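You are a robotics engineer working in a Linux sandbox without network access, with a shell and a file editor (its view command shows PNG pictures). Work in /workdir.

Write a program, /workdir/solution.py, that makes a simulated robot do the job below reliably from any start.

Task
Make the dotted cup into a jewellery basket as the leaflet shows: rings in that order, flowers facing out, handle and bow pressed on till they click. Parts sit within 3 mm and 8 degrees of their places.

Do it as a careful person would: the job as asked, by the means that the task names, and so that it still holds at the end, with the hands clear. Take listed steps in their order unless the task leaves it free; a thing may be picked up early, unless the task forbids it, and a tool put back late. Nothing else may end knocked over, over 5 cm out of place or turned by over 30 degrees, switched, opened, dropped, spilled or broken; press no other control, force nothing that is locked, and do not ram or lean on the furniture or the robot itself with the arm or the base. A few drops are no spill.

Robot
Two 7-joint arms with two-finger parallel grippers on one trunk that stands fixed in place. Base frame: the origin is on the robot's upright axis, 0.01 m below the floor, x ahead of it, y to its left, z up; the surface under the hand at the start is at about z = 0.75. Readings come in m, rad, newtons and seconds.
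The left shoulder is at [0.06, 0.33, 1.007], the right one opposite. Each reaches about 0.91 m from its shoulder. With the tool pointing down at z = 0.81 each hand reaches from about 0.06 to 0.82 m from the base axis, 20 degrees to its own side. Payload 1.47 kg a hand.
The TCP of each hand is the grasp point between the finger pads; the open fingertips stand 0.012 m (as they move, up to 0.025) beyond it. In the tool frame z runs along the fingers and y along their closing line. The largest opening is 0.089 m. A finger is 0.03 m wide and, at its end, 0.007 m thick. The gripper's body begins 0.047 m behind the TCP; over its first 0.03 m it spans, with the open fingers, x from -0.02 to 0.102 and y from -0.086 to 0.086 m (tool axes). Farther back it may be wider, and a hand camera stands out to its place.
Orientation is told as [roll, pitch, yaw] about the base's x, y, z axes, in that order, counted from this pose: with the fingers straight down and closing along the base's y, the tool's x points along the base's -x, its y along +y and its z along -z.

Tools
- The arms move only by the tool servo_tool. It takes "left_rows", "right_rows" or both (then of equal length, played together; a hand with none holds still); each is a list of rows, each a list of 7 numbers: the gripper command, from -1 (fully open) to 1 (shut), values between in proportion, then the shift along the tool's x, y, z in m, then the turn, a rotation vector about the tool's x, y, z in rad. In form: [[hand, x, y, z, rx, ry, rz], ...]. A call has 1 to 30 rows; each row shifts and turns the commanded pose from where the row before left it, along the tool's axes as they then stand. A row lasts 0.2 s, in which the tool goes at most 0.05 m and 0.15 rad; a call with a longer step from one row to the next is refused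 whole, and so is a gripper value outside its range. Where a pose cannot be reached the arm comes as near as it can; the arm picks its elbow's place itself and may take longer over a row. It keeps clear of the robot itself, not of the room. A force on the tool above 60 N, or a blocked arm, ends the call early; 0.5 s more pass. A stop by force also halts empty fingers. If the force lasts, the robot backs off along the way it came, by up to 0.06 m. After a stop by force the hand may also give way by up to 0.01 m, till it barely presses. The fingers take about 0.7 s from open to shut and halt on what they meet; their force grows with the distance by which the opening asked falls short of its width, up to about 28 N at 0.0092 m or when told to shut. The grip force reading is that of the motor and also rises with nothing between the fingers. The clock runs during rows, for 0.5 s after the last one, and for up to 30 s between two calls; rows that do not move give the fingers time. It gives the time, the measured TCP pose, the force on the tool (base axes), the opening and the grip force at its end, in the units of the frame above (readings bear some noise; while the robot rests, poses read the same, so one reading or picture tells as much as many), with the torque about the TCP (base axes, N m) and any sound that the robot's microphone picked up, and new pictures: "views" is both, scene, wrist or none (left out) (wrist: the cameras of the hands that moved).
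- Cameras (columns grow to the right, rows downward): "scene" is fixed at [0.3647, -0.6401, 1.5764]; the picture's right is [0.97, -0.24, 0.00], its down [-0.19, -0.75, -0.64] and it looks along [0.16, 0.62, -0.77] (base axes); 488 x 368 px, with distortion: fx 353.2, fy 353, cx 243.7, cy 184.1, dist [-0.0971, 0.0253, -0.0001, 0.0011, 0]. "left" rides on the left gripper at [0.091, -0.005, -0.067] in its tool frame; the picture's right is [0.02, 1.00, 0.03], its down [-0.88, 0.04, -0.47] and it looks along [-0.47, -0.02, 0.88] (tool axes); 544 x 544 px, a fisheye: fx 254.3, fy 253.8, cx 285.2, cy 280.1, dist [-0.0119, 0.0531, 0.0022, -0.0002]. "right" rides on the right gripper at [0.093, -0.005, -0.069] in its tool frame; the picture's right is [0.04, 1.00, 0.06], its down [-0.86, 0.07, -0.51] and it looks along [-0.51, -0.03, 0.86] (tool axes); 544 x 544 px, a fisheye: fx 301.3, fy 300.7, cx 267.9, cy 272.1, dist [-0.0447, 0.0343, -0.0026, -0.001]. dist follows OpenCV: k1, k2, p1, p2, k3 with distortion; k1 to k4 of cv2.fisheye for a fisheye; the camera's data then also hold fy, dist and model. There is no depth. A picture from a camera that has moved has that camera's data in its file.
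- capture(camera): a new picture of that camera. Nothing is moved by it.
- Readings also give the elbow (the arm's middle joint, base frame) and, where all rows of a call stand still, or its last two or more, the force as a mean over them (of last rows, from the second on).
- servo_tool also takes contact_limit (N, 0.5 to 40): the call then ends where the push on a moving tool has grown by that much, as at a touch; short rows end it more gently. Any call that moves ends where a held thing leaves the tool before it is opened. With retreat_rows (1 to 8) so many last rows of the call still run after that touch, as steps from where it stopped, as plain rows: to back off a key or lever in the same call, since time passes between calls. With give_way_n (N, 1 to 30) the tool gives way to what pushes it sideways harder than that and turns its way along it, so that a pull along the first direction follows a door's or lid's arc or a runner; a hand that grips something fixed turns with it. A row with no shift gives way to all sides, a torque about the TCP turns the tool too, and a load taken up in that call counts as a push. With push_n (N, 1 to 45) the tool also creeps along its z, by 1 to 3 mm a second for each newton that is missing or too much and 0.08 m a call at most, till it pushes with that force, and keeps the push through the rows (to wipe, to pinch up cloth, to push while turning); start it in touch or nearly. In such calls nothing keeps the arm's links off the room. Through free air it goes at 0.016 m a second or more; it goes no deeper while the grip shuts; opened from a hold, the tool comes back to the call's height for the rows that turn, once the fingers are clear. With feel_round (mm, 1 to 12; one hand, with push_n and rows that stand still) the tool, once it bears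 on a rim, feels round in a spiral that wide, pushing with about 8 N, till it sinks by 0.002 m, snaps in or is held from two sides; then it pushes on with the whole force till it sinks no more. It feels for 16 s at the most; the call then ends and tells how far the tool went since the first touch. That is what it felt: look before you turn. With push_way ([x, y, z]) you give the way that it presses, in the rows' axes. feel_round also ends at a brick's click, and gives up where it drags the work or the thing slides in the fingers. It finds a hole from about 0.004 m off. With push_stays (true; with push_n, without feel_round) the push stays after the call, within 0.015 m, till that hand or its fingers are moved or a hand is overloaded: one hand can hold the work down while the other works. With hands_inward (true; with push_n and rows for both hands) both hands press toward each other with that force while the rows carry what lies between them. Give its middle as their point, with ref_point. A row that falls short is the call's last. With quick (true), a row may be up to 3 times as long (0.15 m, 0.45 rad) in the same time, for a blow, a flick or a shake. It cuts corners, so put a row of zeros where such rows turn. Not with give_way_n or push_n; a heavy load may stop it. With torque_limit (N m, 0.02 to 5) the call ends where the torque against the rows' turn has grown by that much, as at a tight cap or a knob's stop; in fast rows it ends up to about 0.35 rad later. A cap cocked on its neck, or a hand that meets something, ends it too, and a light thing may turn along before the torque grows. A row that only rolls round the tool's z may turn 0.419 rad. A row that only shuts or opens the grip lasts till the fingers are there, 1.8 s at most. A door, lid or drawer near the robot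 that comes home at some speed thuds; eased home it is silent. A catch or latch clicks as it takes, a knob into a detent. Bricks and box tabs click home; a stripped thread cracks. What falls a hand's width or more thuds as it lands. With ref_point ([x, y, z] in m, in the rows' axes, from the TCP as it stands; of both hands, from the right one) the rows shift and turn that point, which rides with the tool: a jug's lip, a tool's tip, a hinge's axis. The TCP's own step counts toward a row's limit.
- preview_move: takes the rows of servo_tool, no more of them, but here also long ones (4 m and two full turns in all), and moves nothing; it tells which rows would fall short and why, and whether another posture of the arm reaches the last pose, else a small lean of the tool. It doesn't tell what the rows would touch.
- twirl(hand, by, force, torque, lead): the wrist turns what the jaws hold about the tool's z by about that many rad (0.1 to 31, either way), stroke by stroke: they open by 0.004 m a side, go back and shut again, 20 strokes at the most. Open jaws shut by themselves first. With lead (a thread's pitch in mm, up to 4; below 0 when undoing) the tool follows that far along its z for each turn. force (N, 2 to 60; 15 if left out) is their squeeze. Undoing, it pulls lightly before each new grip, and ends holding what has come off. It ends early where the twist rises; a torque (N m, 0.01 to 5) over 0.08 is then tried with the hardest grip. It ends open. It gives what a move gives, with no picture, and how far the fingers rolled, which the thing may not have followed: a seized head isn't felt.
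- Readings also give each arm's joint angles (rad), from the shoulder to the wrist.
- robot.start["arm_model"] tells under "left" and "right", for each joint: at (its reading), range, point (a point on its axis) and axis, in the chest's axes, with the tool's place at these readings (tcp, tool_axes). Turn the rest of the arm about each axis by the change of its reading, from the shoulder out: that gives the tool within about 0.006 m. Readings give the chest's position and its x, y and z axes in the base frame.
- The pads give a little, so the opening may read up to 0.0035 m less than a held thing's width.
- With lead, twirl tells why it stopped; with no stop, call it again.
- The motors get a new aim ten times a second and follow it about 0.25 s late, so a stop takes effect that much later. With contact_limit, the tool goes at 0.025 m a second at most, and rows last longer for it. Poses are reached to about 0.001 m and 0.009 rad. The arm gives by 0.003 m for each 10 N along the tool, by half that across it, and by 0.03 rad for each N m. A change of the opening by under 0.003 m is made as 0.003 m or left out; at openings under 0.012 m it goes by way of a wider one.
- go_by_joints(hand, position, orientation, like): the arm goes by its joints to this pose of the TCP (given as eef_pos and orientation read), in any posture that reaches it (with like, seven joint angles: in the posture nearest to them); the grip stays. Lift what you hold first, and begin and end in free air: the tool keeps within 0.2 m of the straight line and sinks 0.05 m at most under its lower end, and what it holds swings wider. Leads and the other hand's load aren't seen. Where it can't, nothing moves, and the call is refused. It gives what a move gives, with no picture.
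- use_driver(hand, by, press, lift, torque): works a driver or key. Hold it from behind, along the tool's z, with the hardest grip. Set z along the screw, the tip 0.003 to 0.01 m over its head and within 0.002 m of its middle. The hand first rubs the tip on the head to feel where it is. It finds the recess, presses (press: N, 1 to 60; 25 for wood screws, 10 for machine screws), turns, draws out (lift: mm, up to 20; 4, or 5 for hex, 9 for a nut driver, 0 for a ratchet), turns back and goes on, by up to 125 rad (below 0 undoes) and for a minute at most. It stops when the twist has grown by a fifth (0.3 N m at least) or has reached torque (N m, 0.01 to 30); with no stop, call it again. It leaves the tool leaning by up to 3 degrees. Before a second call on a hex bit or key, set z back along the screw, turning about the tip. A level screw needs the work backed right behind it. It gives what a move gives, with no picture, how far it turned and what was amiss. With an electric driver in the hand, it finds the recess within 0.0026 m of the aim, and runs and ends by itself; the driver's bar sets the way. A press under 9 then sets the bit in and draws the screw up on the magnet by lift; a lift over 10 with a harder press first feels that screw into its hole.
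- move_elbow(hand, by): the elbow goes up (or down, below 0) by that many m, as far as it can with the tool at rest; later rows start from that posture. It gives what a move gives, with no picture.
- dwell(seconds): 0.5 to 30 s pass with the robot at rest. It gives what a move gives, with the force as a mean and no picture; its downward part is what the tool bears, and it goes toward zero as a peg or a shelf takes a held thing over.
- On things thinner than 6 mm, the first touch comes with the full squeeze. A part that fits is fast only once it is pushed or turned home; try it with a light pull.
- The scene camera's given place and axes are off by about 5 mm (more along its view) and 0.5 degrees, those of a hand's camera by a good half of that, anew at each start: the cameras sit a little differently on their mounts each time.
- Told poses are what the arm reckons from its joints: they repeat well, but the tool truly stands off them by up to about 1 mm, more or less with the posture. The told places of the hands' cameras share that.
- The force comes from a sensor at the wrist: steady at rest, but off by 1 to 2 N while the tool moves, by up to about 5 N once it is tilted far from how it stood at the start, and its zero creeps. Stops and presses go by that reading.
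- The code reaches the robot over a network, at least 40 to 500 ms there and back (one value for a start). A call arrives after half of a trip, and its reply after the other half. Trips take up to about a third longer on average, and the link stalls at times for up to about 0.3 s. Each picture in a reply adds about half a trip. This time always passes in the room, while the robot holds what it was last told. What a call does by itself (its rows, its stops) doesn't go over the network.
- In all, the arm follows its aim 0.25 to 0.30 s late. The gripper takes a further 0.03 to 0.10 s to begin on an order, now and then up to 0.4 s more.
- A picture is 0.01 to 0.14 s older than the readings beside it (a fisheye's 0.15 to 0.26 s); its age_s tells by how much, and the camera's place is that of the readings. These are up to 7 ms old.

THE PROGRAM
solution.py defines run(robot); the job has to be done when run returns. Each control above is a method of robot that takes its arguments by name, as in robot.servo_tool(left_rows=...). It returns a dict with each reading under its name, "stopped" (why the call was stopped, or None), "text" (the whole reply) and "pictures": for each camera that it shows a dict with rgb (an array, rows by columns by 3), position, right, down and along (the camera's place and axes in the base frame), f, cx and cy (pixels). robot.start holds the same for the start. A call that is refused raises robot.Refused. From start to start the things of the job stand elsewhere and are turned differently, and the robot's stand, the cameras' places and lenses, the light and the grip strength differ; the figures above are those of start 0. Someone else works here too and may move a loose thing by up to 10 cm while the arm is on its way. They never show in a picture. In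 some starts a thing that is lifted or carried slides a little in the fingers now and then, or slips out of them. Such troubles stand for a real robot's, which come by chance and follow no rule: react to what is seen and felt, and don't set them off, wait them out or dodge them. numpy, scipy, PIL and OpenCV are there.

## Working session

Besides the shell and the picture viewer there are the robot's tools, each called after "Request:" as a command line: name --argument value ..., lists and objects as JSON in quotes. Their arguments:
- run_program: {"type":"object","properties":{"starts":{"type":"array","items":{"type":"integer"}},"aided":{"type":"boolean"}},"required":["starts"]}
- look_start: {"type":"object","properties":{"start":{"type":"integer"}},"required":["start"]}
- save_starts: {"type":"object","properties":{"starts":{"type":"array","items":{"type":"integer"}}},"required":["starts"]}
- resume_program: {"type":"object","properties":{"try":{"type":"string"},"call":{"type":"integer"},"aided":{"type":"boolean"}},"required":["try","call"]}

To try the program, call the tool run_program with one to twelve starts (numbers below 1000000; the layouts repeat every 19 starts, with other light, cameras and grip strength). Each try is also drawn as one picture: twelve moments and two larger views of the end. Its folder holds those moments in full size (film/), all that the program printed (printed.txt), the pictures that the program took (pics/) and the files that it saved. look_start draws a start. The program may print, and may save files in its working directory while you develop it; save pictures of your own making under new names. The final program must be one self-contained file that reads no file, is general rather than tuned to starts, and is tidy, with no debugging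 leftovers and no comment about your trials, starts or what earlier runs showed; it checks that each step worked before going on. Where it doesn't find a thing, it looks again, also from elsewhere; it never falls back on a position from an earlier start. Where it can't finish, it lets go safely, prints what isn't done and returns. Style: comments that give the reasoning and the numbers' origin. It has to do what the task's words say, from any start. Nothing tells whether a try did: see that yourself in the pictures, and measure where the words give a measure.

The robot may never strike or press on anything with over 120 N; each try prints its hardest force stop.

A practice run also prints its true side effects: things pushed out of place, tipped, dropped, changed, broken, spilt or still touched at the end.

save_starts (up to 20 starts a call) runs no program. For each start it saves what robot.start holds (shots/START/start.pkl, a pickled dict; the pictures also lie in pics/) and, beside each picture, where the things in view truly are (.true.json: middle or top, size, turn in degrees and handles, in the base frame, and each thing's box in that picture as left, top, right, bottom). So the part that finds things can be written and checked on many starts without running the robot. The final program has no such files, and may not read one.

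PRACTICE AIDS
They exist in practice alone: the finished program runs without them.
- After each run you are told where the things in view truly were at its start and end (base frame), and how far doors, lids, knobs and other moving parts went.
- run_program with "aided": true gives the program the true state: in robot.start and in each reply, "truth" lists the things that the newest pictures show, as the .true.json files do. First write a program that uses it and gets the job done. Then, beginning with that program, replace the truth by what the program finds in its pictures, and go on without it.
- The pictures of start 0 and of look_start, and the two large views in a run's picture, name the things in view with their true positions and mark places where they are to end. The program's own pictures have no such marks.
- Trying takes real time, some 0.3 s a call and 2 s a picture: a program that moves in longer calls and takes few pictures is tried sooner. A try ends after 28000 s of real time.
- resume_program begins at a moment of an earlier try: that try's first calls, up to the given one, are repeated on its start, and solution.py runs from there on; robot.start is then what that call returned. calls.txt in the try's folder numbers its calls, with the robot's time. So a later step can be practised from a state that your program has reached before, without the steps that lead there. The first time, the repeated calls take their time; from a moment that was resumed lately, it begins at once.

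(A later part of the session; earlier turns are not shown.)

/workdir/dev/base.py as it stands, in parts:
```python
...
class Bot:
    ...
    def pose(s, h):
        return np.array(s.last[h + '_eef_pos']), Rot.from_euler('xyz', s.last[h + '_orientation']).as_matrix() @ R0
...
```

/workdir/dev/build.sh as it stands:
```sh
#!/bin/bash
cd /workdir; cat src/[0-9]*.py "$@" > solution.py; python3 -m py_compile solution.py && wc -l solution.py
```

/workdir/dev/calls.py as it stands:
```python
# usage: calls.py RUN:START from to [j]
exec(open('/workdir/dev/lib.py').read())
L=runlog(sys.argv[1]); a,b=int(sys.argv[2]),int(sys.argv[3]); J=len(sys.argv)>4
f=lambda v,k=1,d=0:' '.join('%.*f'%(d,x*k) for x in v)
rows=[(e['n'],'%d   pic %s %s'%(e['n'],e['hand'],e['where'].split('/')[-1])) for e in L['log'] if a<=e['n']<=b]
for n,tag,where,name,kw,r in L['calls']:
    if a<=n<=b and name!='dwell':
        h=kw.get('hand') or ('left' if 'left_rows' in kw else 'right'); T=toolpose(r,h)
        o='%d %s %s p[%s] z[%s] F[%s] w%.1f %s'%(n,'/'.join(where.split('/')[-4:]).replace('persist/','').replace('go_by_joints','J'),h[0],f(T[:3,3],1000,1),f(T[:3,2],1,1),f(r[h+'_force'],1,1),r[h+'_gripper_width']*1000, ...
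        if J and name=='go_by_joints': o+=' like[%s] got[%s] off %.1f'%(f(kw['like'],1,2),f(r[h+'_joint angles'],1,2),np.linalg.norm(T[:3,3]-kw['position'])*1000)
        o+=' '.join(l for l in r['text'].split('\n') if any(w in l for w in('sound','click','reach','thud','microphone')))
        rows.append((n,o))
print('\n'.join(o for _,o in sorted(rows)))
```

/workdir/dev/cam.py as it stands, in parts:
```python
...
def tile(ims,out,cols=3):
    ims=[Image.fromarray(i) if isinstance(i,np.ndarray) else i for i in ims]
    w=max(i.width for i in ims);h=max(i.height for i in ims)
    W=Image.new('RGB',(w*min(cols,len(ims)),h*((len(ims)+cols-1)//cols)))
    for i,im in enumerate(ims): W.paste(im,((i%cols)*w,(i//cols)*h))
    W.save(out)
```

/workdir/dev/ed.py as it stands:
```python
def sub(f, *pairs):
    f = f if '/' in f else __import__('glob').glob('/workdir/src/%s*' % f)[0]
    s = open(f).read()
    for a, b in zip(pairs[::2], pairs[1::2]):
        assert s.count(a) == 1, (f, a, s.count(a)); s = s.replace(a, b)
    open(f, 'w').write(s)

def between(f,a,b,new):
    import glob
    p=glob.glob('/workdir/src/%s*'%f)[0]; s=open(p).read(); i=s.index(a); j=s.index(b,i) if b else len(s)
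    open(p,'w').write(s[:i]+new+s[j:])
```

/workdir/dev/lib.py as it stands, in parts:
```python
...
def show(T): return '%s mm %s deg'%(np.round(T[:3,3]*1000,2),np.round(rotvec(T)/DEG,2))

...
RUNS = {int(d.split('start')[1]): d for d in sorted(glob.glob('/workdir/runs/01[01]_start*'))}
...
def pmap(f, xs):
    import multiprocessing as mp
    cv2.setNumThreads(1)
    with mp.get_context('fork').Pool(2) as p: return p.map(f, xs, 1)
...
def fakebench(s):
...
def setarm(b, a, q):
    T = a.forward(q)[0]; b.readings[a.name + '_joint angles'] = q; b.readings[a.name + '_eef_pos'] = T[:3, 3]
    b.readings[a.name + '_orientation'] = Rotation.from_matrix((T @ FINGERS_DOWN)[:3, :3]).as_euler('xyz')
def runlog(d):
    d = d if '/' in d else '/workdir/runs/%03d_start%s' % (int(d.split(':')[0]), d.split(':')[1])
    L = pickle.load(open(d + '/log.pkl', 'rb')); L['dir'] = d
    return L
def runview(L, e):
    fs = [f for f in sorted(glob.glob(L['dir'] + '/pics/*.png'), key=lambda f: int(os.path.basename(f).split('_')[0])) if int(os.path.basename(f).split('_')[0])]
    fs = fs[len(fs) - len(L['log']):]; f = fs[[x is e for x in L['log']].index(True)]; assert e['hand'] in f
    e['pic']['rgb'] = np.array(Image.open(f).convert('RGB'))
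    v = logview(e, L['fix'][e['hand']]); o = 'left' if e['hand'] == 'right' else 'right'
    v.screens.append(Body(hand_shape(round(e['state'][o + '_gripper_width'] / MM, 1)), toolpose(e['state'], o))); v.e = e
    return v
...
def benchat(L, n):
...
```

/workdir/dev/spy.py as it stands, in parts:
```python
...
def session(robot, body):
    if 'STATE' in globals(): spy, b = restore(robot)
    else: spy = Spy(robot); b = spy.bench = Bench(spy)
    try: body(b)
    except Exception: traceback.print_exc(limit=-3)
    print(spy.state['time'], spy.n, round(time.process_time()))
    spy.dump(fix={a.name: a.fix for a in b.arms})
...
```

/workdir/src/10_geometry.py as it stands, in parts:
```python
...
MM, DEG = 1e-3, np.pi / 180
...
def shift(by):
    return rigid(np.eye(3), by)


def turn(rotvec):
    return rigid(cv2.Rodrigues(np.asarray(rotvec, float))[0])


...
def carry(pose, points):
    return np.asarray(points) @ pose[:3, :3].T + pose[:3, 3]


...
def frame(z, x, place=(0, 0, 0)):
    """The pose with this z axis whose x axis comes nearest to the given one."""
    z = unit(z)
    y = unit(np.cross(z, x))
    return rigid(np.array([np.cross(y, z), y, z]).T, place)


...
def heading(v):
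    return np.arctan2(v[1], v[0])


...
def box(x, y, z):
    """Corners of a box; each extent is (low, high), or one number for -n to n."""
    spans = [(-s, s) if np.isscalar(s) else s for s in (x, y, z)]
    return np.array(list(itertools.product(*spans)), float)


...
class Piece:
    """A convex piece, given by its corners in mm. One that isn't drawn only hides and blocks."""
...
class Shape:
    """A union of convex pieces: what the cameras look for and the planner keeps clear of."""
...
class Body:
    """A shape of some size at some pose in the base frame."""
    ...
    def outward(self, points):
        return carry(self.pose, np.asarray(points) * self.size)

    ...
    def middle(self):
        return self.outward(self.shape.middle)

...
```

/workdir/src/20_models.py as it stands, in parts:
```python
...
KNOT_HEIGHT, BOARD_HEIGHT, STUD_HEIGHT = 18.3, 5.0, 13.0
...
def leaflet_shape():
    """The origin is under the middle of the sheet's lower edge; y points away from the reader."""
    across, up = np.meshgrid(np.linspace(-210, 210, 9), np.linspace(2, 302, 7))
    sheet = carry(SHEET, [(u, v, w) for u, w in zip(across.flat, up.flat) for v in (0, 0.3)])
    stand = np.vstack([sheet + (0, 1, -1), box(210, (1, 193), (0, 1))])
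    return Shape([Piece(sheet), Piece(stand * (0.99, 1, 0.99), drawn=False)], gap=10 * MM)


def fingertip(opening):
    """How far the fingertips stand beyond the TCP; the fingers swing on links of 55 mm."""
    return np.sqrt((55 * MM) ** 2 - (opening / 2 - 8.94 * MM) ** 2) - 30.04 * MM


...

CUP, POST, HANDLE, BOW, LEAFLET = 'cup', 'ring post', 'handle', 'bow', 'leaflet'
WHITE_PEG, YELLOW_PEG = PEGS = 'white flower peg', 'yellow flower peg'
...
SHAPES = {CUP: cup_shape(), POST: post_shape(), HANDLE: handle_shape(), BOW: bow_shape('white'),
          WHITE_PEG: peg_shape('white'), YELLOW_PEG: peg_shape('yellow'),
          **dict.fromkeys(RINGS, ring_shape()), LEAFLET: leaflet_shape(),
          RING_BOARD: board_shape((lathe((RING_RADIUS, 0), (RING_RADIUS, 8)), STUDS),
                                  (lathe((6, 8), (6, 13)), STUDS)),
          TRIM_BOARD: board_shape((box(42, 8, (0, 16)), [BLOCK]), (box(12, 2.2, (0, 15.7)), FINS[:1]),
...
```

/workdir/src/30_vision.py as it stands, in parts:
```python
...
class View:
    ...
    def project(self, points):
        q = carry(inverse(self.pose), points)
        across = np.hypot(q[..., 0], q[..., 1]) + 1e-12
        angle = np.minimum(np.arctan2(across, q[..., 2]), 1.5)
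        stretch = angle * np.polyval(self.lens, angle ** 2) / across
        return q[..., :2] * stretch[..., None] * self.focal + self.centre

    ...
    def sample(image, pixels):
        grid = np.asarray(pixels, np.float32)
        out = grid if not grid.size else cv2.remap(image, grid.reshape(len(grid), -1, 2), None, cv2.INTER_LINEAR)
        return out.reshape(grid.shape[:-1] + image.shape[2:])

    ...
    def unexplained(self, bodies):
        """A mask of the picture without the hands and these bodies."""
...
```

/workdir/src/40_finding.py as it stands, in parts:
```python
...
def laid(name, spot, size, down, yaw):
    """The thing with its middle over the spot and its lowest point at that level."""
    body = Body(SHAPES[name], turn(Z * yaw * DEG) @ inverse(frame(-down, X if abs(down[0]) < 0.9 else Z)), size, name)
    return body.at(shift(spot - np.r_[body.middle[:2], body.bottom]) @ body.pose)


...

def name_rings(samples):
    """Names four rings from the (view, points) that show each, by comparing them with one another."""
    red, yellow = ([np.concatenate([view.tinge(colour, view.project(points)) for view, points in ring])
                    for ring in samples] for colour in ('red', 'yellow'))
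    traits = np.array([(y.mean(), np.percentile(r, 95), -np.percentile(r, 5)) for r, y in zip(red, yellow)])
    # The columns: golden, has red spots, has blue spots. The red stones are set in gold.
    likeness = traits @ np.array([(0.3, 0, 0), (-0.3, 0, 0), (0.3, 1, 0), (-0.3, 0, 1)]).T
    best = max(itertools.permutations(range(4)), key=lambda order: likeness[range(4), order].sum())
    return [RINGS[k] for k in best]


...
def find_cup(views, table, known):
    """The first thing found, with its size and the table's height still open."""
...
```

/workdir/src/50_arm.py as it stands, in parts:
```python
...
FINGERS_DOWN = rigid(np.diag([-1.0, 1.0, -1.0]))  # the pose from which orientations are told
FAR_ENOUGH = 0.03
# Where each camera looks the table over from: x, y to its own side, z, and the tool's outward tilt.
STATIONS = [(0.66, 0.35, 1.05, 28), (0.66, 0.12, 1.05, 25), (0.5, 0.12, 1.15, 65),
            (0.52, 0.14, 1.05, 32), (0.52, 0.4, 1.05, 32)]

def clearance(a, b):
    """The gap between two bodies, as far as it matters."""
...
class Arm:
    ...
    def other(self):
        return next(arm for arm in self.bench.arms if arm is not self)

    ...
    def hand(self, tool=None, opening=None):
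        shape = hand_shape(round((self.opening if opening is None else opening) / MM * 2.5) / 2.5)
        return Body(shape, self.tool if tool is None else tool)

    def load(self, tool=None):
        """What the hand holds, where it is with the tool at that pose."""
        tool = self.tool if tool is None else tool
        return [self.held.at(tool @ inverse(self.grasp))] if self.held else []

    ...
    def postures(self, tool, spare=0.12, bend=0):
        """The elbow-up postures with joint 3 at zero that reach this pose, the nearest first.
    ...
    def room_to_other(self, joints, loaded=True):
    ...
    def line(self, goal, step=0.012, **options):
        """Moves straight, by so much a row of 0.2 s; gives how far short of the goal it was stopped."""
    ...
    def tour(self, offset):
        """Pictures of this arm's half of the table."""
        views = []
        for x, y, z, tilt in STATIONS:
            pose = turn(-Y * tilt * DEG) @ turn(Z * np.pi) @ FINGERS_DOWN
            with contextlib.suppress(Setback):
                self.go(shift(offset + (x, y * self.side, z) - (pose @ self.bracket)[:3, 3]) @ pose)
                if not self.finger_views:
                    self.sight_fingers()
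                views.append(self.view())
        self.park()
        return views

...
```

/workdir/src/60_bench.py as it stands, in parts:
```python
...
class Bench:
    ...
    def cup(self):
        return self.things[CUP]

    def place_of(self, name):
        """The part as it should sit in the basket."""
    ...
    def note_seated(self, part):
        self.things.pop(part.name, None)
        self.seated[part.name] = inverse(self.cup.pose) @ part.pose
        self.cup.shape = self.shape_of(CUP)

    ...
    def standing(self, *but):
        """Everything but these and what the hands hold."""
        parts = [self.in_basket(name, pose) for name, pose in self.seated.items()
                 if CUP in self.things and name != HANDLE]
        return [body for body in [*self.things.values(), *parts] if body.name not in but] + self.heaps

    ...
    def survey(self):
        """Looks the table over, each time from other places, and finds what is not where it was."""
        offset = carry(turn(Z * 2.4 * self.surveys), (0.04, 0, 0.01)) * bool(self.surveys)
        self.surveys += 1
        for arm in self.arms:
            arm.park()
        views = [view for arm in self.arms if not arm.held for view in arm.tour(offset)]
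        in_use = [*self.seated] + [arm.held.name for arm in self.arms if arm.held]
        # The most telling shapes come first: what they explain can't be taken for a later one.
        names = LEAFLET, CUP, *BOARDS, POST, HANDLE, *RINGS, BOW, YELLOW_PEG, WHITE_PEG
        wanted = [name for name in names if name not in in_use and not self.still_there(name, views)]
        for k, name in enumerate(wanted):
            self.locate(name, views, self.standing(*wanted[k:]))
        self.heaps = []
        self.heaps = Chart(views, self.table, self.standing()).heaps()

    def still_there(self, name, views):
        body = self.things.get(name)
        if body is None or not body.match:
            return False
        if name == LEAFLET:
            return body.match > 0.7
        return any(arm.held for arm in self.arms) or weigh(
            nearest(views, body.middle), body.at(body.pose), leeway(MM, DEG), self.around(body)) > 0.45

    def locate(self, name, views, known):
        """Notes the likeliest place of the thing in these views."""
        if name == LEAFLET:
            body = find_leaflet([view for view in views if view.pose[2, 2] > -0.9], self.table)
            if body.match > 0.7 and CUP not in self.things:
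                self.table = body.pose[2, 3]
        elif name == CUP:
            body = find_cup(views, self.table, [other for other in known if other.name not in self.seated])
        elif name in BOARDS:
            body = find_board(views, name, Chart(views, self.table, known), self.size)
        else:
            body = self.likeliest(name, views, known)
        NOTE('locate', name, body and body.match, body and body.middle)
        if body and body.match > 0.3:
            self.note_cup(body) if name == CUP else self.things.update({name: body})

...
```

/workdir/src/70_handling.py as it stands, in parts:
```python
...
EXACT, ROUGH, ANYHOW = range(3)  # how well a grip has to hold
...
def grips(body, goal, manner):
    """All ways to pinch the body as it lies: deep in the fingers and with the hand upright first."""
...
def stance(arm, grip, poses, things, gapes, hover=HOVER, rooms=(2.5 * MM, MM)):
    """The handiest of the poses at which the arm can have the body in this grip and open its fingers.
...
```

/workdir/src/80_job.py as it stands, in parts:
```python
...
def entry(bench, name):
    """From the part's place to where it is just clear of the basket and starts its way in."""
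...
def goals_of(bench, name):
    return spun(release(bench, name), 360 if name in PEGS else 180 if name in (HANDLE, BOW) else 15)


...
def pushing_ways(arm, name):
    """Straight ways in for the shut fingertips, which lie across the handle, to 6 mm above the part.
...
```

View /workdir/tmp/a.png

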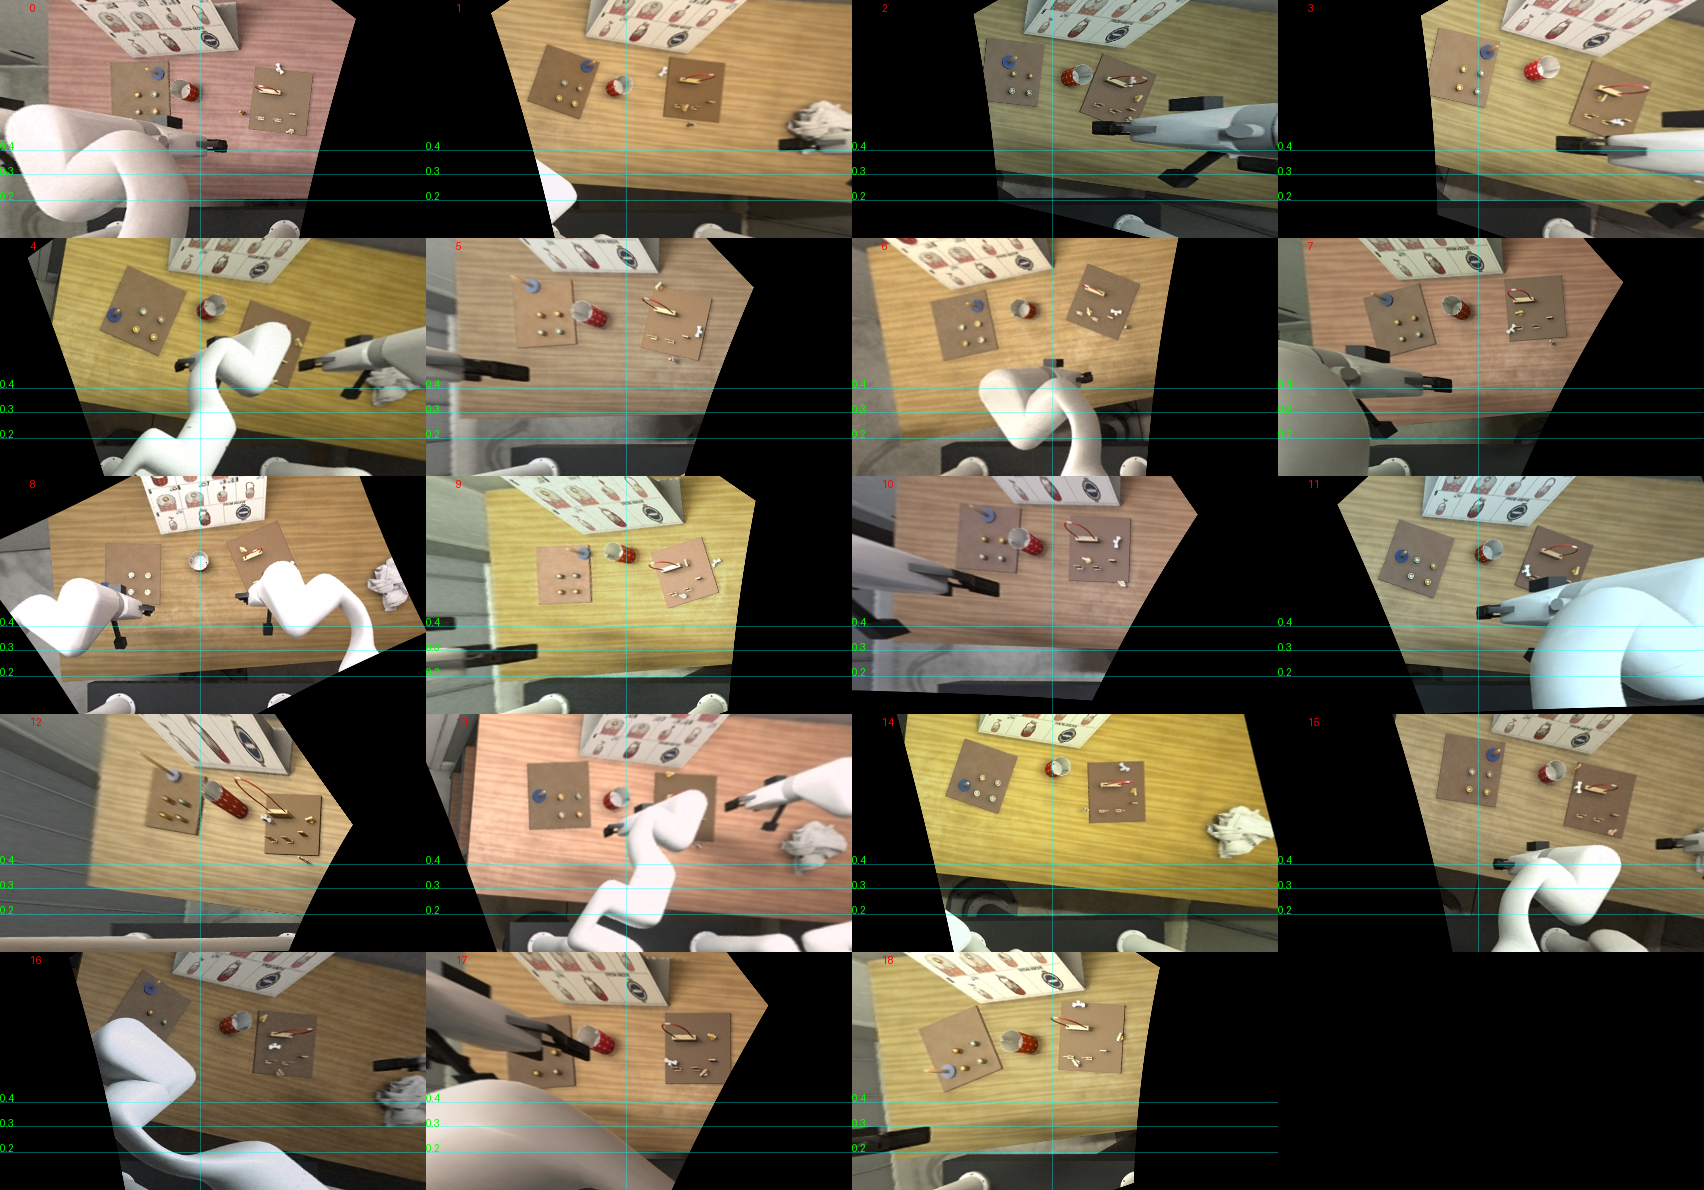

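```bash
cd /workdir && sed -n 135,150p src/50_arm.py | head -5; sed -n 76,92p src/50_arm.py; cat > dev/e2.py <<'E'
exec(open('/workdir/dev/lib.py').read())
def surveyviews(d):
    L=runlog(d); n0=[c[0] for c in L['calls'] if 'read_leaflet' in c[2]]
    b=benchat(L,n0[0]+1); es=[e for e in L['log'] if e['n']<n0[0] and 'sight_fingers' not in e['where']][:10]
    return L,b,[runview(L,e) for e in es]
if __name__=='__main__':
    ims=[]
    for d in sys.argv[1:]:
        L,b,views=surveyviews(d)
        G=np.dstack(np.mgrid[0.7:0.05:-0.004, 0.7:-0.7:-0.004, :1])+Z*b.table
        for v in views:
            uv=v.project(G)
            im=Image.fromarray(np.uint8(v.sample(v.raw,uv)*(0.4+0.6*v.sample(v.unexplained([]),uv))[...,None])); dr=ImageDraw.Draw(im,'RGBA')
            for x in (0.2,0.3,0.4):
                r=(0.7-x)/0.004; dr.line([(0,r),(im.width,r)],fill=(0,255,255,60))
            ims.append(im)
    tile(ims,'/workdir/tmp/a.png',5)
E
python3 dev/e2.py 33:338 33:333; python3 dev/calls.py 33:338 0 99999 | grep -n -i push_home | head -12
```

```text
    def effort(self, joints):
        return np.abs(joints - self.joints) @ (1, 1, 1, 1, 0.7, 0.7, 0.3)

    def strain(self, joints):
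        return [self.held.at(tool @ inverse(self.grasp))] if self.held else []

    def check_hold(self):
        """Fingers that were told to shut close up at once when the thing is gone."""
        if self.held and self.opening < self.width - max(2.5 * MM, 0.3 * self.width):
            (body,), self.held, self.aim = self.load(), None, self.tool
            self.bench.things[body.name] = Body(self.bench.shape_of(body.name), body.pose, body.size, body.name)
            raise Setback(f'the {body.name} slipped out of the fingers')

    # -- kinematics

    def forward(self, joints):
        """The tool's pose, and balls (x, y, z, radius) that enclose the arm down to the flange."""
        q = joints * self.senses
        upper = shift(self.shoulder) @ turn(Z * q[0]) @ turn(Y * q[1]) @ turn(Z * q[2])
        fore = upper @ shift(UPPER_ARM) @ turn(Y * q[3])
        wrist = fore @ shift(FOREARM) @ turn(Z * q[4]) @ turn(Y * q[5])
499:619 push_home/park/travel/J r p[418.4 -249.1 983.5] z[0.0 -0.0 -1.0] F[0.2 0.3 0.4] w88.8 
500:620 push_home/park/travel/J r p[329.5 -360.3 1000.3] z[0.0 0.0 -1.0] F[0.4 0.4 0.5] w88.8 
501:621 install/push_home/narrow/jaws l p[490.7 10.1 833.0] z[-0.8 -0.4 -0.4] F[-0.4 0.3 -0.3] w0.0 
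502:622 install/push_home/travel/J l p[489.4 9.1 894.7] z[-0.8 -0.4 -0.4] F[-0.6 0.1 0.0] w0.0 
503:623 install/push_home/travel/J l p[450.1 -80.4 983.3] z[-0.0 0.0 -1.0] F[-0.5 0.4 -0.7] w0.0 
504:624 install/push_home/travel/J l p[450.0 -80.9 923.6] z[-0.0 0.0 -1.0] F[-0.1 0.6 -0.2] w0.0 
505:625 install/push_home/line l p[449.9 -80.8 893.5] z[-0.0 0.0 -1.0] F[0.0 0.2 -0.3] w0.0 
506:626 install/push_home/line l p[450.4 -81.3 888.0] z[-0.0 0.0 -1.0] F[-0.5 0.4 0.9] w0.0 stopped in row 9 (left hand): the force on the tool changed by as much as was asked; the commanded pose now lies on the row's line, as far along as the tool got
507:628 install/push_home/press/line l p[450.3 -80.3 887.8] z[-0.0 -0.0 -1.0] F[-0.3 0.2 1.7] w0.0 
508:629 install/push_home/press/line l p[450.5 -80.5 887.7] z[-0.0 -0.0 -1.0] F[-0.3 0.4 3.7] w0.0 
509:630 install/push_home/press/line l p[450.7 -80.8 887.8] z[0.0 0.0 -1.0] F[-0.4 0.8 5.1] w0.0 
510:631 install/push_home/press/line l p[450.7 -81.7 887.6] z[0.0 0.0 -1.0] F[-0.3 1.1 6.6] w0.0 
```

View /workdir/tmp/a.png

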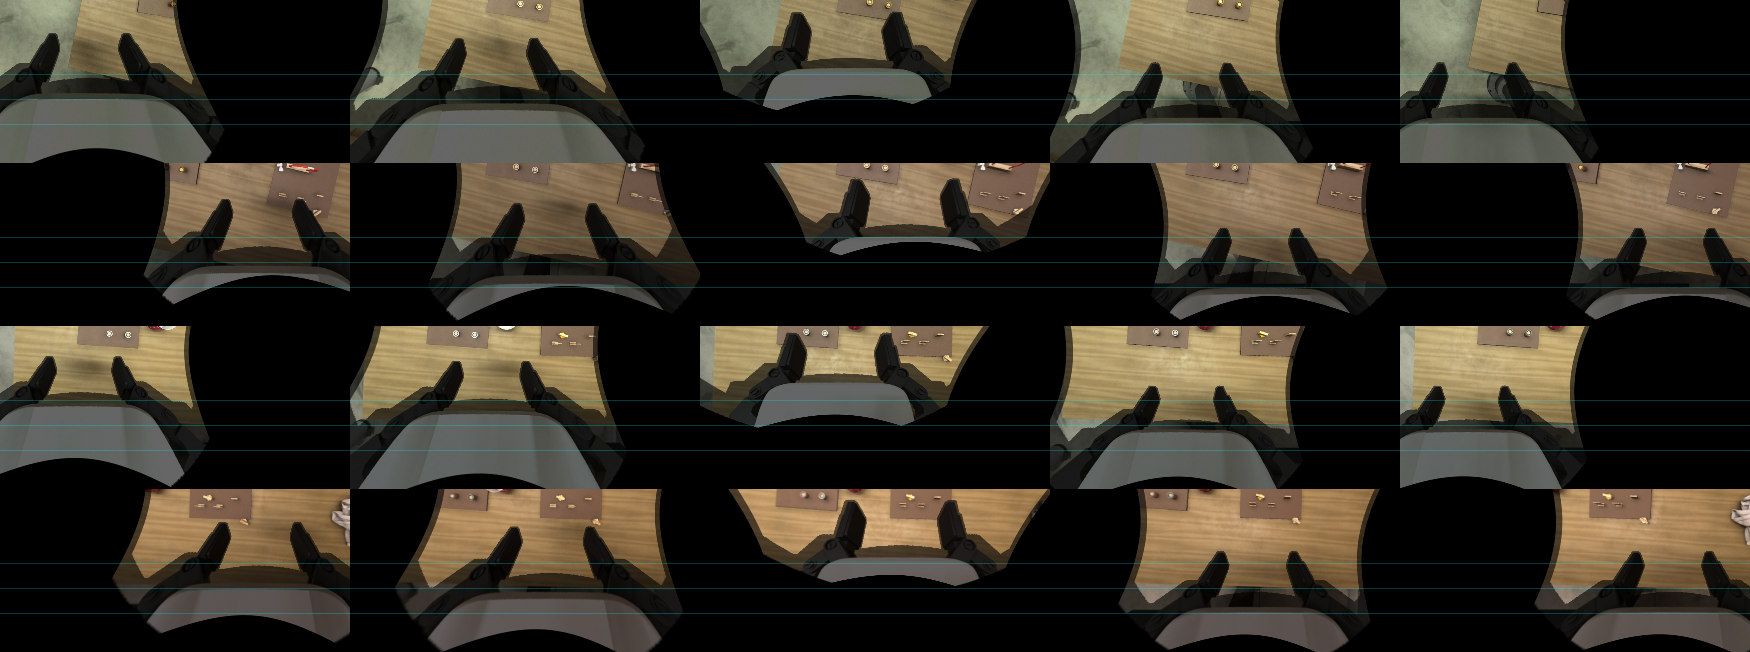

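```bash
cd /workdir && python3 dev/calls.py 33:338 0 99999 | grep -i "insert/push_home" | head -4 | cut -c1-200; cat > dev/e3.py <<'E'
exec(open('/workdir/dev/lib.py').read())
L=runlog('33:338'); n=[c[0] for c in L['calls'] if 'insert/push_home' in c[2]][0]
b=benchat(L,n); arm=[a for a in b.arms if not a.held][0]; o=arm.other
print(n, arm.name, show(b.cup.pose), 'holder', o.tool[:3,:3].T, o.tool[:3,3], o.opening, o.joints)
part=b.place_of(BOW); top=part.outward(Z*KNOT_HEIGHT*MM)
for lean, side in itertools.product((0, 18, -18, 28, -28, 38, -38), (1, -1)):
    corner = np.array([12.2 * MM * np.sign(lean), 0, fingertip(0) - 4.5 * MM])
    tool = frame(-Z, side * part.pose[:3, 1], top + Z * 4.5 * MM) @ turn(-Y * lean * DEG) @ shift(-corner)
    print(lean, side, tool[:3,2], round(clearance(arm.hand(tool,0),o.hand()),3), [round(arm.room_to_other(q,False),3) for q in arm.postures(tool,0.18,1)], [round(arm.room_to_other(q,False),3) for q in arm.postures(tool,0.02,1)])
E
python3 dev/e3.py
```

```text
704 insert/push_home/narrow/jaws l p[477.3 37.8 910.6] z[0.3 -0.9 -0.2] F[-0.4 1.1 0.7] w0.0 
708 insert/push_home/narrow/jaws l p[330.0 360.1 1000.4] z[0.0 -0.0 -1.0] F[-0.3 0.4 -0.4] w0.0 
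734 insert/push_home/narrow/jaws l p[456.3 24.5 942.1] z[0.3 -0.9 -0.3] F[-0.1 1.2 0.6] w0.0 
739 insert/push_home/narrow/jaws l p[329.2 360.3 1000.4] z[0.0 -0.0 -1.0] F[-0.1 0.3 -0.4] w0.0 
704 left [450.83 -81.18 740.26] mm [  0.     0.   -88.58] deg holder [[ 0.7092  0.021  -0.7047]
 [ 0.0232 -0.9997 -0.0064]
 [-0.7046 -0.0119 -0.7095]] [ 0.4726 -0.0801  0.8775] 0.0474 [ 0.403  0.761 -0.009  1.262  0.281  1.855  0.344]
0 1 [ 0.  0. -1.] -0.012 [np.float64(-0.053)] [np.float64(-0.053)]
0 -1 [ 0.  0. -1.] -0.0 [np.float64(-0.053)] [np.float64(-0.053)]
18 1 [-0.3089 -0.0076 -0.9511] -0.012 [np.float64(-0.074)] [np.float64(-0.074)]
18 -1 [ 0.3089  0.0076 -0.9511] 0.01 [np.float64(-0.023)] [np.float64(-0.023)]
-18 1 [ 0.3089  0.0076 -0.9511] -0.016 [np.float64(-0.023)] [np.float64(-0.023)]
-18 -1 [-0.3089 -0.0076 -0.9511] -0.011 [np.float64(-0.074)] [np.float64(-0.074)]
28 1 [-0.4693 -0.0116 -0.8829] -0.028 [np.float64(-0.103)] [np.float64(-0.103)]
28 -1 [ 0.4693  0.0116 -0.8829] 0.01 [np.float64(-0.004)] [np.float64(-0.004)]
-28 1 [ 0.4693  0.0116 -0.8829] 0.001 [np.float64(-0.006)] [np.float64(-0.006)]
-28 -1 [-0.4693 -0.0116 -0.8829] -0.028 [np.float64(-0.103)] [np.float64(-0.103)]
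38 1 [-0.6155 -0.0152 -0.788 ] -0.035 [np.float64(-0.116)] [np.float64(-0.116)]
38 -1 [ 0.6155  0.0152 -0.788 ] 0.01 [np.float64(-0.002)] [np.float64(-0.002)]
-38 1 [ 0.6155  0.0152 -0.788 ] 0.01 [np.float64(-0.002)] [np.float64(-0.002)]
-38 -1 [-0.6155 -0.0152 -0.788 ] -0.035 [np.float64(-0.116)] [np.float64(-0.116)]
```

```bash
cd /workdir && sed -n 92,100p src/50_arm.py; cat > dev/e4.py <<'E'
exec(open('/workdir/dev/lib.py').read())
b=fakebench(min(RUNS)); b.things={CUP:b.cup}; b.size=b.cup.size=1.0
def one(a):
    x,y=a; b.seated={}; b.cup.pose=shift([x,y,b.table])@turn(-Z*90*DEG)
    for n in (POST,*PEGS,HANDLE): b.note_seated(b.place_of(n))
    goals=goals_of(b,BOW); hover=entry(b,BOW)[2]+0.015; out='%.2f %5.2f '%a
    for arm in b.arms:
        out+=' | '+arm.name[0]
        for down in (Y,-Z):
            body=laid(BOW,np.array([0.5,0,b.table]),1,down,0); seen=set()
            for g in grips(body,goals[0],EXACT):
                key=tuple(np.round(g.grasp[:3,:3].ravel(),2)+0.)
                lean=np.arccos(-g.grasp[2,2])/DEG
                if key in seen or (down is Y and g.width<0.03) or (down is not Y and lean>25): continue
                seen.add(key)
                end=stance(arm,g,goals,b.standing(),(4*MM,),hover)
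                out+=' %s%.0f:'%('w' if g.width>0.03 else 'k',lean)
                if not end: out+='--'; continue
                q=min(arm.postures(end[0]@g.grasp,0.06,1),key=arm.strain); setarm(b,arm,q); b.readings[arm.name+'_gripper_width']=g.width; b.readings[arm.other.name+'_gripper_width']=0
                out+='%d'%len(list(pushing_ways(arm.other,BOW)))+'fn'[int((end[0]@g.grasp)[0,2]>0)]
    return out
print('\n'.join(pmap(one,list(itertools.product((0.38,0.42,0.46,0.5),(-0.06,0,0.06))))))
E
python3 dev/e4.py
```

```text
        wrist = fore @ shift(FOREARM) @ turn(Z * q[4]) @ turn(Y * q[5])
        centres = np.vstack([carry(upper, [UPPER_ARM / 2, UPPER_ARM]),
                             carry(fore, [FOREARM - Z * back for back in (0.26, 0.17, 0.09, 0)]),
                             carry(wrist, [WRIST - Z * back for back in (0.28, 0.23, 0.18)])])
        radii = [0.08, 0.09, 0.07, 0.06, 0.06, 0.075, 0.055, 0.055, 0.05]
        return wrist @ shift(WRIST) @ turn(Z * (q[6] + np.pi)), np.c_[centres, radii]

    def postures(self, tool, spare=0.12, bend=0):
        """The elbow-up postures with joint 3 at zero that reach this pose, the nearest first.
0.38 -0.06  | l w45:4f w45:0f w35:2f w35:0n w55:5f w55:1f w0:0f w0:0f w12:0n w12:0n w12:0f w12:0f k0:0f k0:0f k12:0f k12:0n k12:0n k12:0f w24:0n w24:0n w24:1f w24:1f k24:0f k24:0n k24:0n k24:0f | r w45:4f w45:0f w35:2f w35:0n w55:5f w55:1f w0:0f w0:0f w12:0n w12:0n w12:0f w12:0f k0:0f k0:0f k12:0f k12:0n k12:0n k12:0f w24:0n w24:0n w24:1f w24:1f k24:0f k24:0n k24:0n k24:0f
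0.38  0.00  | l w45:4f w45:0f w35:2f w35:0n w55:5f w55:1f w0:0f w0:0f w12:0n w12:0n w12:0f w12:0f k0:0f k0:0f k12:0f k12:0n k12:0n k12:0f w24:0n w24:0n w24:1f w24:1f k24:0f k24:0n k24:0n k24:0f | r w45:4f w45:0f w35:2f w35:0n w55:5f w55:1f w0:0f w0:0f w12:0n w12:0n w12:0f w12:0f k0:0f k0:0f k12:0f k12:0n k12:0n k12:0f w24:0n w24:0n w24:1f w24:1f k24:0f k24:0n k24:0n k24:0f
0.38  0.06  | l w45:4f w45:0f w35:2f w35:0n w55:5f w55:1f w0:0f w0:0f w12:0n w12:0n w12:0f w12:0f k0:0f k0:0f k12:0f k12:0n k12:0n k12:0f w24:0n w24:0n w24:1f w24:1f k24:0f k24:0n k24:0n k24:0f | r w45:4f w45:0f w35:2f w35:0n w55:5f w55:1f w0:0f w0:0f w12:0n w12:0n w12:0f w12:0f k0:0f k0:0f k12:0f k12:0n k12:0n k12:0f w24:0n w24:0n w24:1f w24:1f k24:0f k24:0n k24:0n k24:0f
0.42 -0.06  | l w45:4f w45:0n w35:2f w35:0n w55:-- w55:-- w0:0f w0:0f w12:0n w12:0n w12:0f w12:0f k0:0f k0:0f k12:0f k12:0n k12:0n k12:0f w24:0n w24:0n w24:1f w24:1f k24:0f k24:0n k24:0n k24:0f | r w45:3f w45:0n w35:2f w35:0n w55:3f w55:1f w0:0f w0:0f w12:0n w12:0n w12:0f w12:0f k0:0f k0:0f k12:0f k12:0n k12:0n k12:0f w24:0n w24:0n w24:1f w24:1f k24:0f k24:0n k24:0n k24:0f
0.42  0.00  | l w45:4f w45:0n w35:2f w35:0n w55:3f w55:1f w0:0f w0:0f w12:0n w12:0n w12:0f w12:0f k0:0f k0:0f k12:0f k12:0n k12:0n k12:0f w24:0n w24:0n w24:1f w24:1f k24:0f k24:0n k24:0n k24:0f | r w45:4f w45:0n w35:2f w35:0n w55:3f w55:1f w0:0f w0:0f w12:0n w12:0n w12:0f w12:0f k0:0f k0:0f k12:0f k12:0n k12:0n k12:0f w24:0n w24:0n w24:1f w24:1f k24:0f k24:0n k24:0n k24:0f
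0.42  0.06  | l w45:3f w45:0n w35:2f w35:0n w55:3f w55:1f w0:0f w0:0f w12:0n w12:0n w12:0f w12:0f k0:0f k0:0f k12:0f k12:0n k12:0n k12:0f w24:0n w24:0n w24:1f w24:1f k24:0f k24:0n k24:0n k24:0f | r w45:4f w45:0n w35:2f w35:0n w55:-- w55:-- w0:0f w0:0f w12:0n w12:0n w12:0f w12:0f k0:0f k0:0f k12:0f k12:0n k12:0n k12:0f w24:0n w24:0n w24:1f w24:1f k24:0f k24:0n k24:0n k24:0f
0.46 -0.06  | l w45:4n w45:0n w35:2f w35:0n w55:6n w55:1n w0:0f w0:0f w12:0n w12:0n w12:0f w12:0f k0:0f k0:0f k12:0f k12:0n k12:0n k12:0f w24:0n w24:0n w24:1f w24:1f k24:0f k24:0n k24:0n k24:0f | r w45:3f w45:0n w35:2f w35:0n w55:0f w55:1n w0:0f w0:0f w12:0n w12:0n w12:0f w12:0f k0:0f k0:0f k12:0f k12:0n k12:0n k12:0f w24:0n w24:0n w24:1f w24:1f k24:0f k24:0n k24:0n k24:0f
0.46  0.00  | l w45:2f w45:0n w35:2f w35:0n w55:6n w55:1n w0:0f w0:0f w12:0n w12:0n w12:0f w12:0f k0:0f k0:0f k12:0f k12:0n k12:0n k12:0f w24:0n w24:0n w24:1f w24:1f k24:0f k24:0n k24:0n k24:0f | r w45:2f w45:0n w35:2f w35:0n w55:6n w55:1n w0:0f w0:0f w12:0n w12:0n w12:0f w12:0f k0:0f k0:0f k12:0f k12:0n k12:0n k12:0f w24:0n w24:0n w24:1f w24:1f k24:0f k24:0n k24:0n k24:0f
0.46  0.06  | l w45:3f w45:0n w35:2f w35:0n w55:0f w55:1n w0:0f w0:0f w12:0n w12:0n w12:0f w12:0f k0:0f k0:0f k12:0f k12:0n k12:0n k12:0f w24:0n w24:0n w24:1f w24:1f k24:0f k24:0n k24:0n k24:0f | r w45:4n w45:0n w35:2f w35:0n w55:6n w55:1n w0:0f w0:0f w12:0n w12:0n w12:0f w12:0f k0:0f k0:0f k12:0f k12:0n k12:0n k12:0f w24:0n w24:0n w24:1f w24:1f k24:0f k24:0n k24:0n k24:0f
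0.50 -0.06  | l w45:4n w45:0n w35:2n w35:0n w55:6n w55:1n w0:0f w0:0f w12:0n w12:0n w12:0f w12:0f k0:0f k0:0f k12:0f k12:0n k12:0n k12:0f w24:0n w24:0n w24:1f w24:1f k24:0f k24:0n k24:0n k24:0f | r w45:1f w45:0n w35:1f w35:0n w55:4n w55:0n w0:0f w0:0f w12:0n w12:0n w12:0f w12:0f k0:0f k0:0f k12:0f k12:0n k12:0n k12:0f w24:0n w24:0n w24:1f w24:1f k24:0f k24:0n k24:0n k24:0f
0.50  0.00  | l w45:4n w45:0n w35:2f w35:0n w55:6n w55:1n w0:0f w0:0f w12:0n w12:0n w12:0f w12:0f k0:0f k0:0f k12:0f k12:0n k12:0n k12:0f w24:0n w24:0n w24:1f w24:1f k24:0f k24:0n k24:0n k24:0f | r w45:4n w45:0n w35:2f w35:0n w55:6n w55:1n w0:0f w0:0f w12:0n w12:0n w12:0f w12:0f k0:0f k0:0f k12:0f k12:0n k12:0n k12:0f w24:0n w24:0n w24:1f w24:1f k24:0f k24:0n k24:0n k24:0f
0.50  0.06  | l w45:1f w45:0n w35:1f w35:0n w55:4n w55:0n w0:0f w0:0f w12:0n w12:0n w12:0f w12:0f k0:0f k0:0f k12:0f k12:0n k12:0n k12:0f w24:0n w24:0n w24:1f w24:1f k24:0f k24:0n k24:0n k24:0f | r w45:4n w45:0n w35:2n w35:0n w55:6n w55:1n w0:0f w0:0f w12:0n w12:0n w12:0f w12:0f k0:0f k0:0f k12:0f k12:0n k12:0n k12:0f w24:0n w24:0n w24:1f w24:1f k24:0f k24:0n k24:0n k24:0f
```

```bash
cd /workdir && cp -r src tmp/src_033 && cat > tmp/e.py <<'E'
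exec(open('dev/ed.py').read())
sub('20', '''def fingertip(opening):''', '''def brink_shape():
    """The drop between the robot and the table, as a flat mat that laps 10 mm over the table's edge."""
    return Shape([Piece(box((-300, 10), (y, y + 100), (-1, 0))) for y in range(-700, 700, 100)], gap=0.05)


def fingertip(opening):''',
"CUP, POST, HANDLE, BOW, LEAFLET = 'cup', 'ring post', 'handle', 'bow', 'leaflet'",
"CUP, POST, HANDLE, BOW, LEAFLET, BRINK = 'cup', 'ring post', 'handle', 'bow', 'leaflet', 'brink'",
"LEAFLET: leaflet_shape(),", "LEAFLET: leaflet_shape(), BRINK: brink_shape(),")
sub('40', '''def name_rings(samples):''', '''def find_brink(views, table):
    """Tries lines across the table's near end: just inside its edge is its colour, just outside not."""
    poses = [shift([x, 0, table]) @ turn(Z * yaw * DEG) for x in np.arange(0.18, 0.4, 0.005) for yaw in range(-15, 16)]
    across = np.linspace(-0.35, 0.35, 36)[:, None] * Y
    lines, scores = np.array([carry(pose, across) for pose in poses]), 0
    strips = np.broadcast_arrays(lines + X * 8 * MM, lines - X * 8 * MM, across + (0.44, 0, table))
    for view in views:
        pixels = view.project(np.stack(strips, 1))
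        inner, outer, top = np.log(view.sample(view.rgb, pixels) + 12.0).swapaxes(0, 1)
        step, stain = (np.minimum(np.linalg.norm(inner - other, axis=2), 0.6) for other in (outer, top))
        scores = scores + ((step - 0.5 * stain) * view.sample(view.unexplained([]), pixels).min(1)).sum(1)
    brink = Body(SHAPES[BRINK], poses[scores.argmax()], 1, BRINK)
    brink.match = 1
    find_brink.scores = scores
    return brink


def name_rings(samples):''')
sub('50', '''# Where each camera looks the table over from: x, y to its own side, z, and the tool's outward tilt.
STATIONS = [(0.66, 0.35, 1.05, 28), (0.66, 0.12, 1.05, 25), (0.5, 0.12, 1.15, 65),
            (0.52, 0.14, 1.05, 32), (0.52, 0.4, 1.05, 32)]''',
'''# Where each camera looks the table over from: x, y to its own side, z, the tool's outward tilt, and
# its swing toward the middle, which gets the hand out of the view of the table's near end.
STATIONS = [(0.66, 0.35, 1.05, 28, 0), (0.66, 0.12, 1.05, 25, 0), (0.5, 0.12, 1.15, 65, 0),
            (0.52, 0.14, 1.05, 32, 0), (0.52, 0.4, 1.05, 32, 0), (0.35, 0.15, 1.05, 25, 80)]''',
'''        for x, y, z, tilt in STATIONS:
            pose = turn(-Y * tilt * DEG) @ turn(Z * np.pi) @ FINGERS_DOWN''',
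'''        for x, y, z, tilt, swing in STATIONS:
            pose = turn(-Z * self.side * swing * DEG) @ turn(-Y * tilt * DEG) @ turn(Z * np.pi) @ FINGERS_DOWN''')
sub('60', "names = LEAFLET, CUP,", "names = LEAFLET, BRINK, CUP,",
'''        if name == LEAFLET:
            return body.match > 0.7''', '''        if name in (LEAFLET, BRINK):
            return body.match > 0.7''',
'''        elif name == CUP:
            body = find_cup(''', '''        elif name == BRINK:
            body = find_brink(views, self.table)
        elif name == CUP:
            body = find_cup(''')
E
python3 tmp/e.py; cat > dev/survey_only.py <<'E'
def run(robot):
    def body(b):
        b.survey(); p=b.things[BRINK].pose
        print(round(p[0,3],3), round(heading(p[:3,0])/DEG), [np.round(h.middle[:2],2).tolist() for h in b.heaps], len(b.things))
    session(robot, body)
E
dev/build.sh dev/spy.py dev/survey_only.py; python3 - <<'E'
exec(open('/workdir/dev/lib.py').read())
b=fakebench(min(RUNS))
for a in b.arms:
    x,y,z,tilt,swing=STATIONS[-1]
    pose = turn(-Z * a.side * swing * DEG) @ turn(-Y * tilt * DEG) @ turn(Z * np.pi) @ FINGERS_DOWN
    for off in ((0,0,0),(-0.04,0,0.01),(0,0.04*a.side,0.01)):
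        print(a.postures(shift(np.array(off)+(x, y * a.side, z) - (pose @ a.bracket)[:3, 3]) @ pose))
import collections
print(collections.Counter(round(t['tilt']/10)*10 for f in glob.glob('/workdir/shots/*/pics/000_scene.true.json') for t in json.load(open(f))['things'] if t['name']=='white bow'))
E
```

```text
2186 solution.py
[array([ 0.1685, -0.7283,  0.    ,  2.7802,  0.4948,  0.994 , -1.4817]), array([ 0.0031, -0.1602,  0.    ,  2.3497, -2.6023, -0.9442,  1.4288])]
[array([ 0.0109, -0.3107,  0.    ,  2.4584, -2.6166, -0.9769,  1.4615])]
[array([-0.0026, -0.7501, -0.    ,  2.7505,  0.4831,  1.1115, -1.61  ]), array([-0.1401, -0.168 , -0.    ,  2.3374, -2.6233, -1.0208,  1.319 ])]
[array([ 0.1588, -0.6729,  0.    ,  2.7497,  0.5031,  0.9762, -1.505 ]), array([-0.0025, -0.1196, -0.    ,  2.3111, -2.602 , -0.9447,  1.4227])]
[array([ 0.003 , -0.2677,  0.    ,  2.4237, -2.6143, -0.973 ,  1.4496])]
[array([-0.0046, -0.6942, -0.    ,  2.7211,  0.4893,  1.0891, -1.6256]), array([-0.1396, -0.1269, -0.    ,  2.298 , -2.6227, -1.019 ,  1.3185])]
Counter({90: 48})
```

```bash
cd /workdir && sed -i 's/(0.35, 0.15, 1.05, 25, 80)/(0.39, 0.14, 1.06, 22, 85)/' src/50_arm.py && dev/build.sh dev/spy.py dev/survey_only.py
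```

```text
2186 solution.py
```

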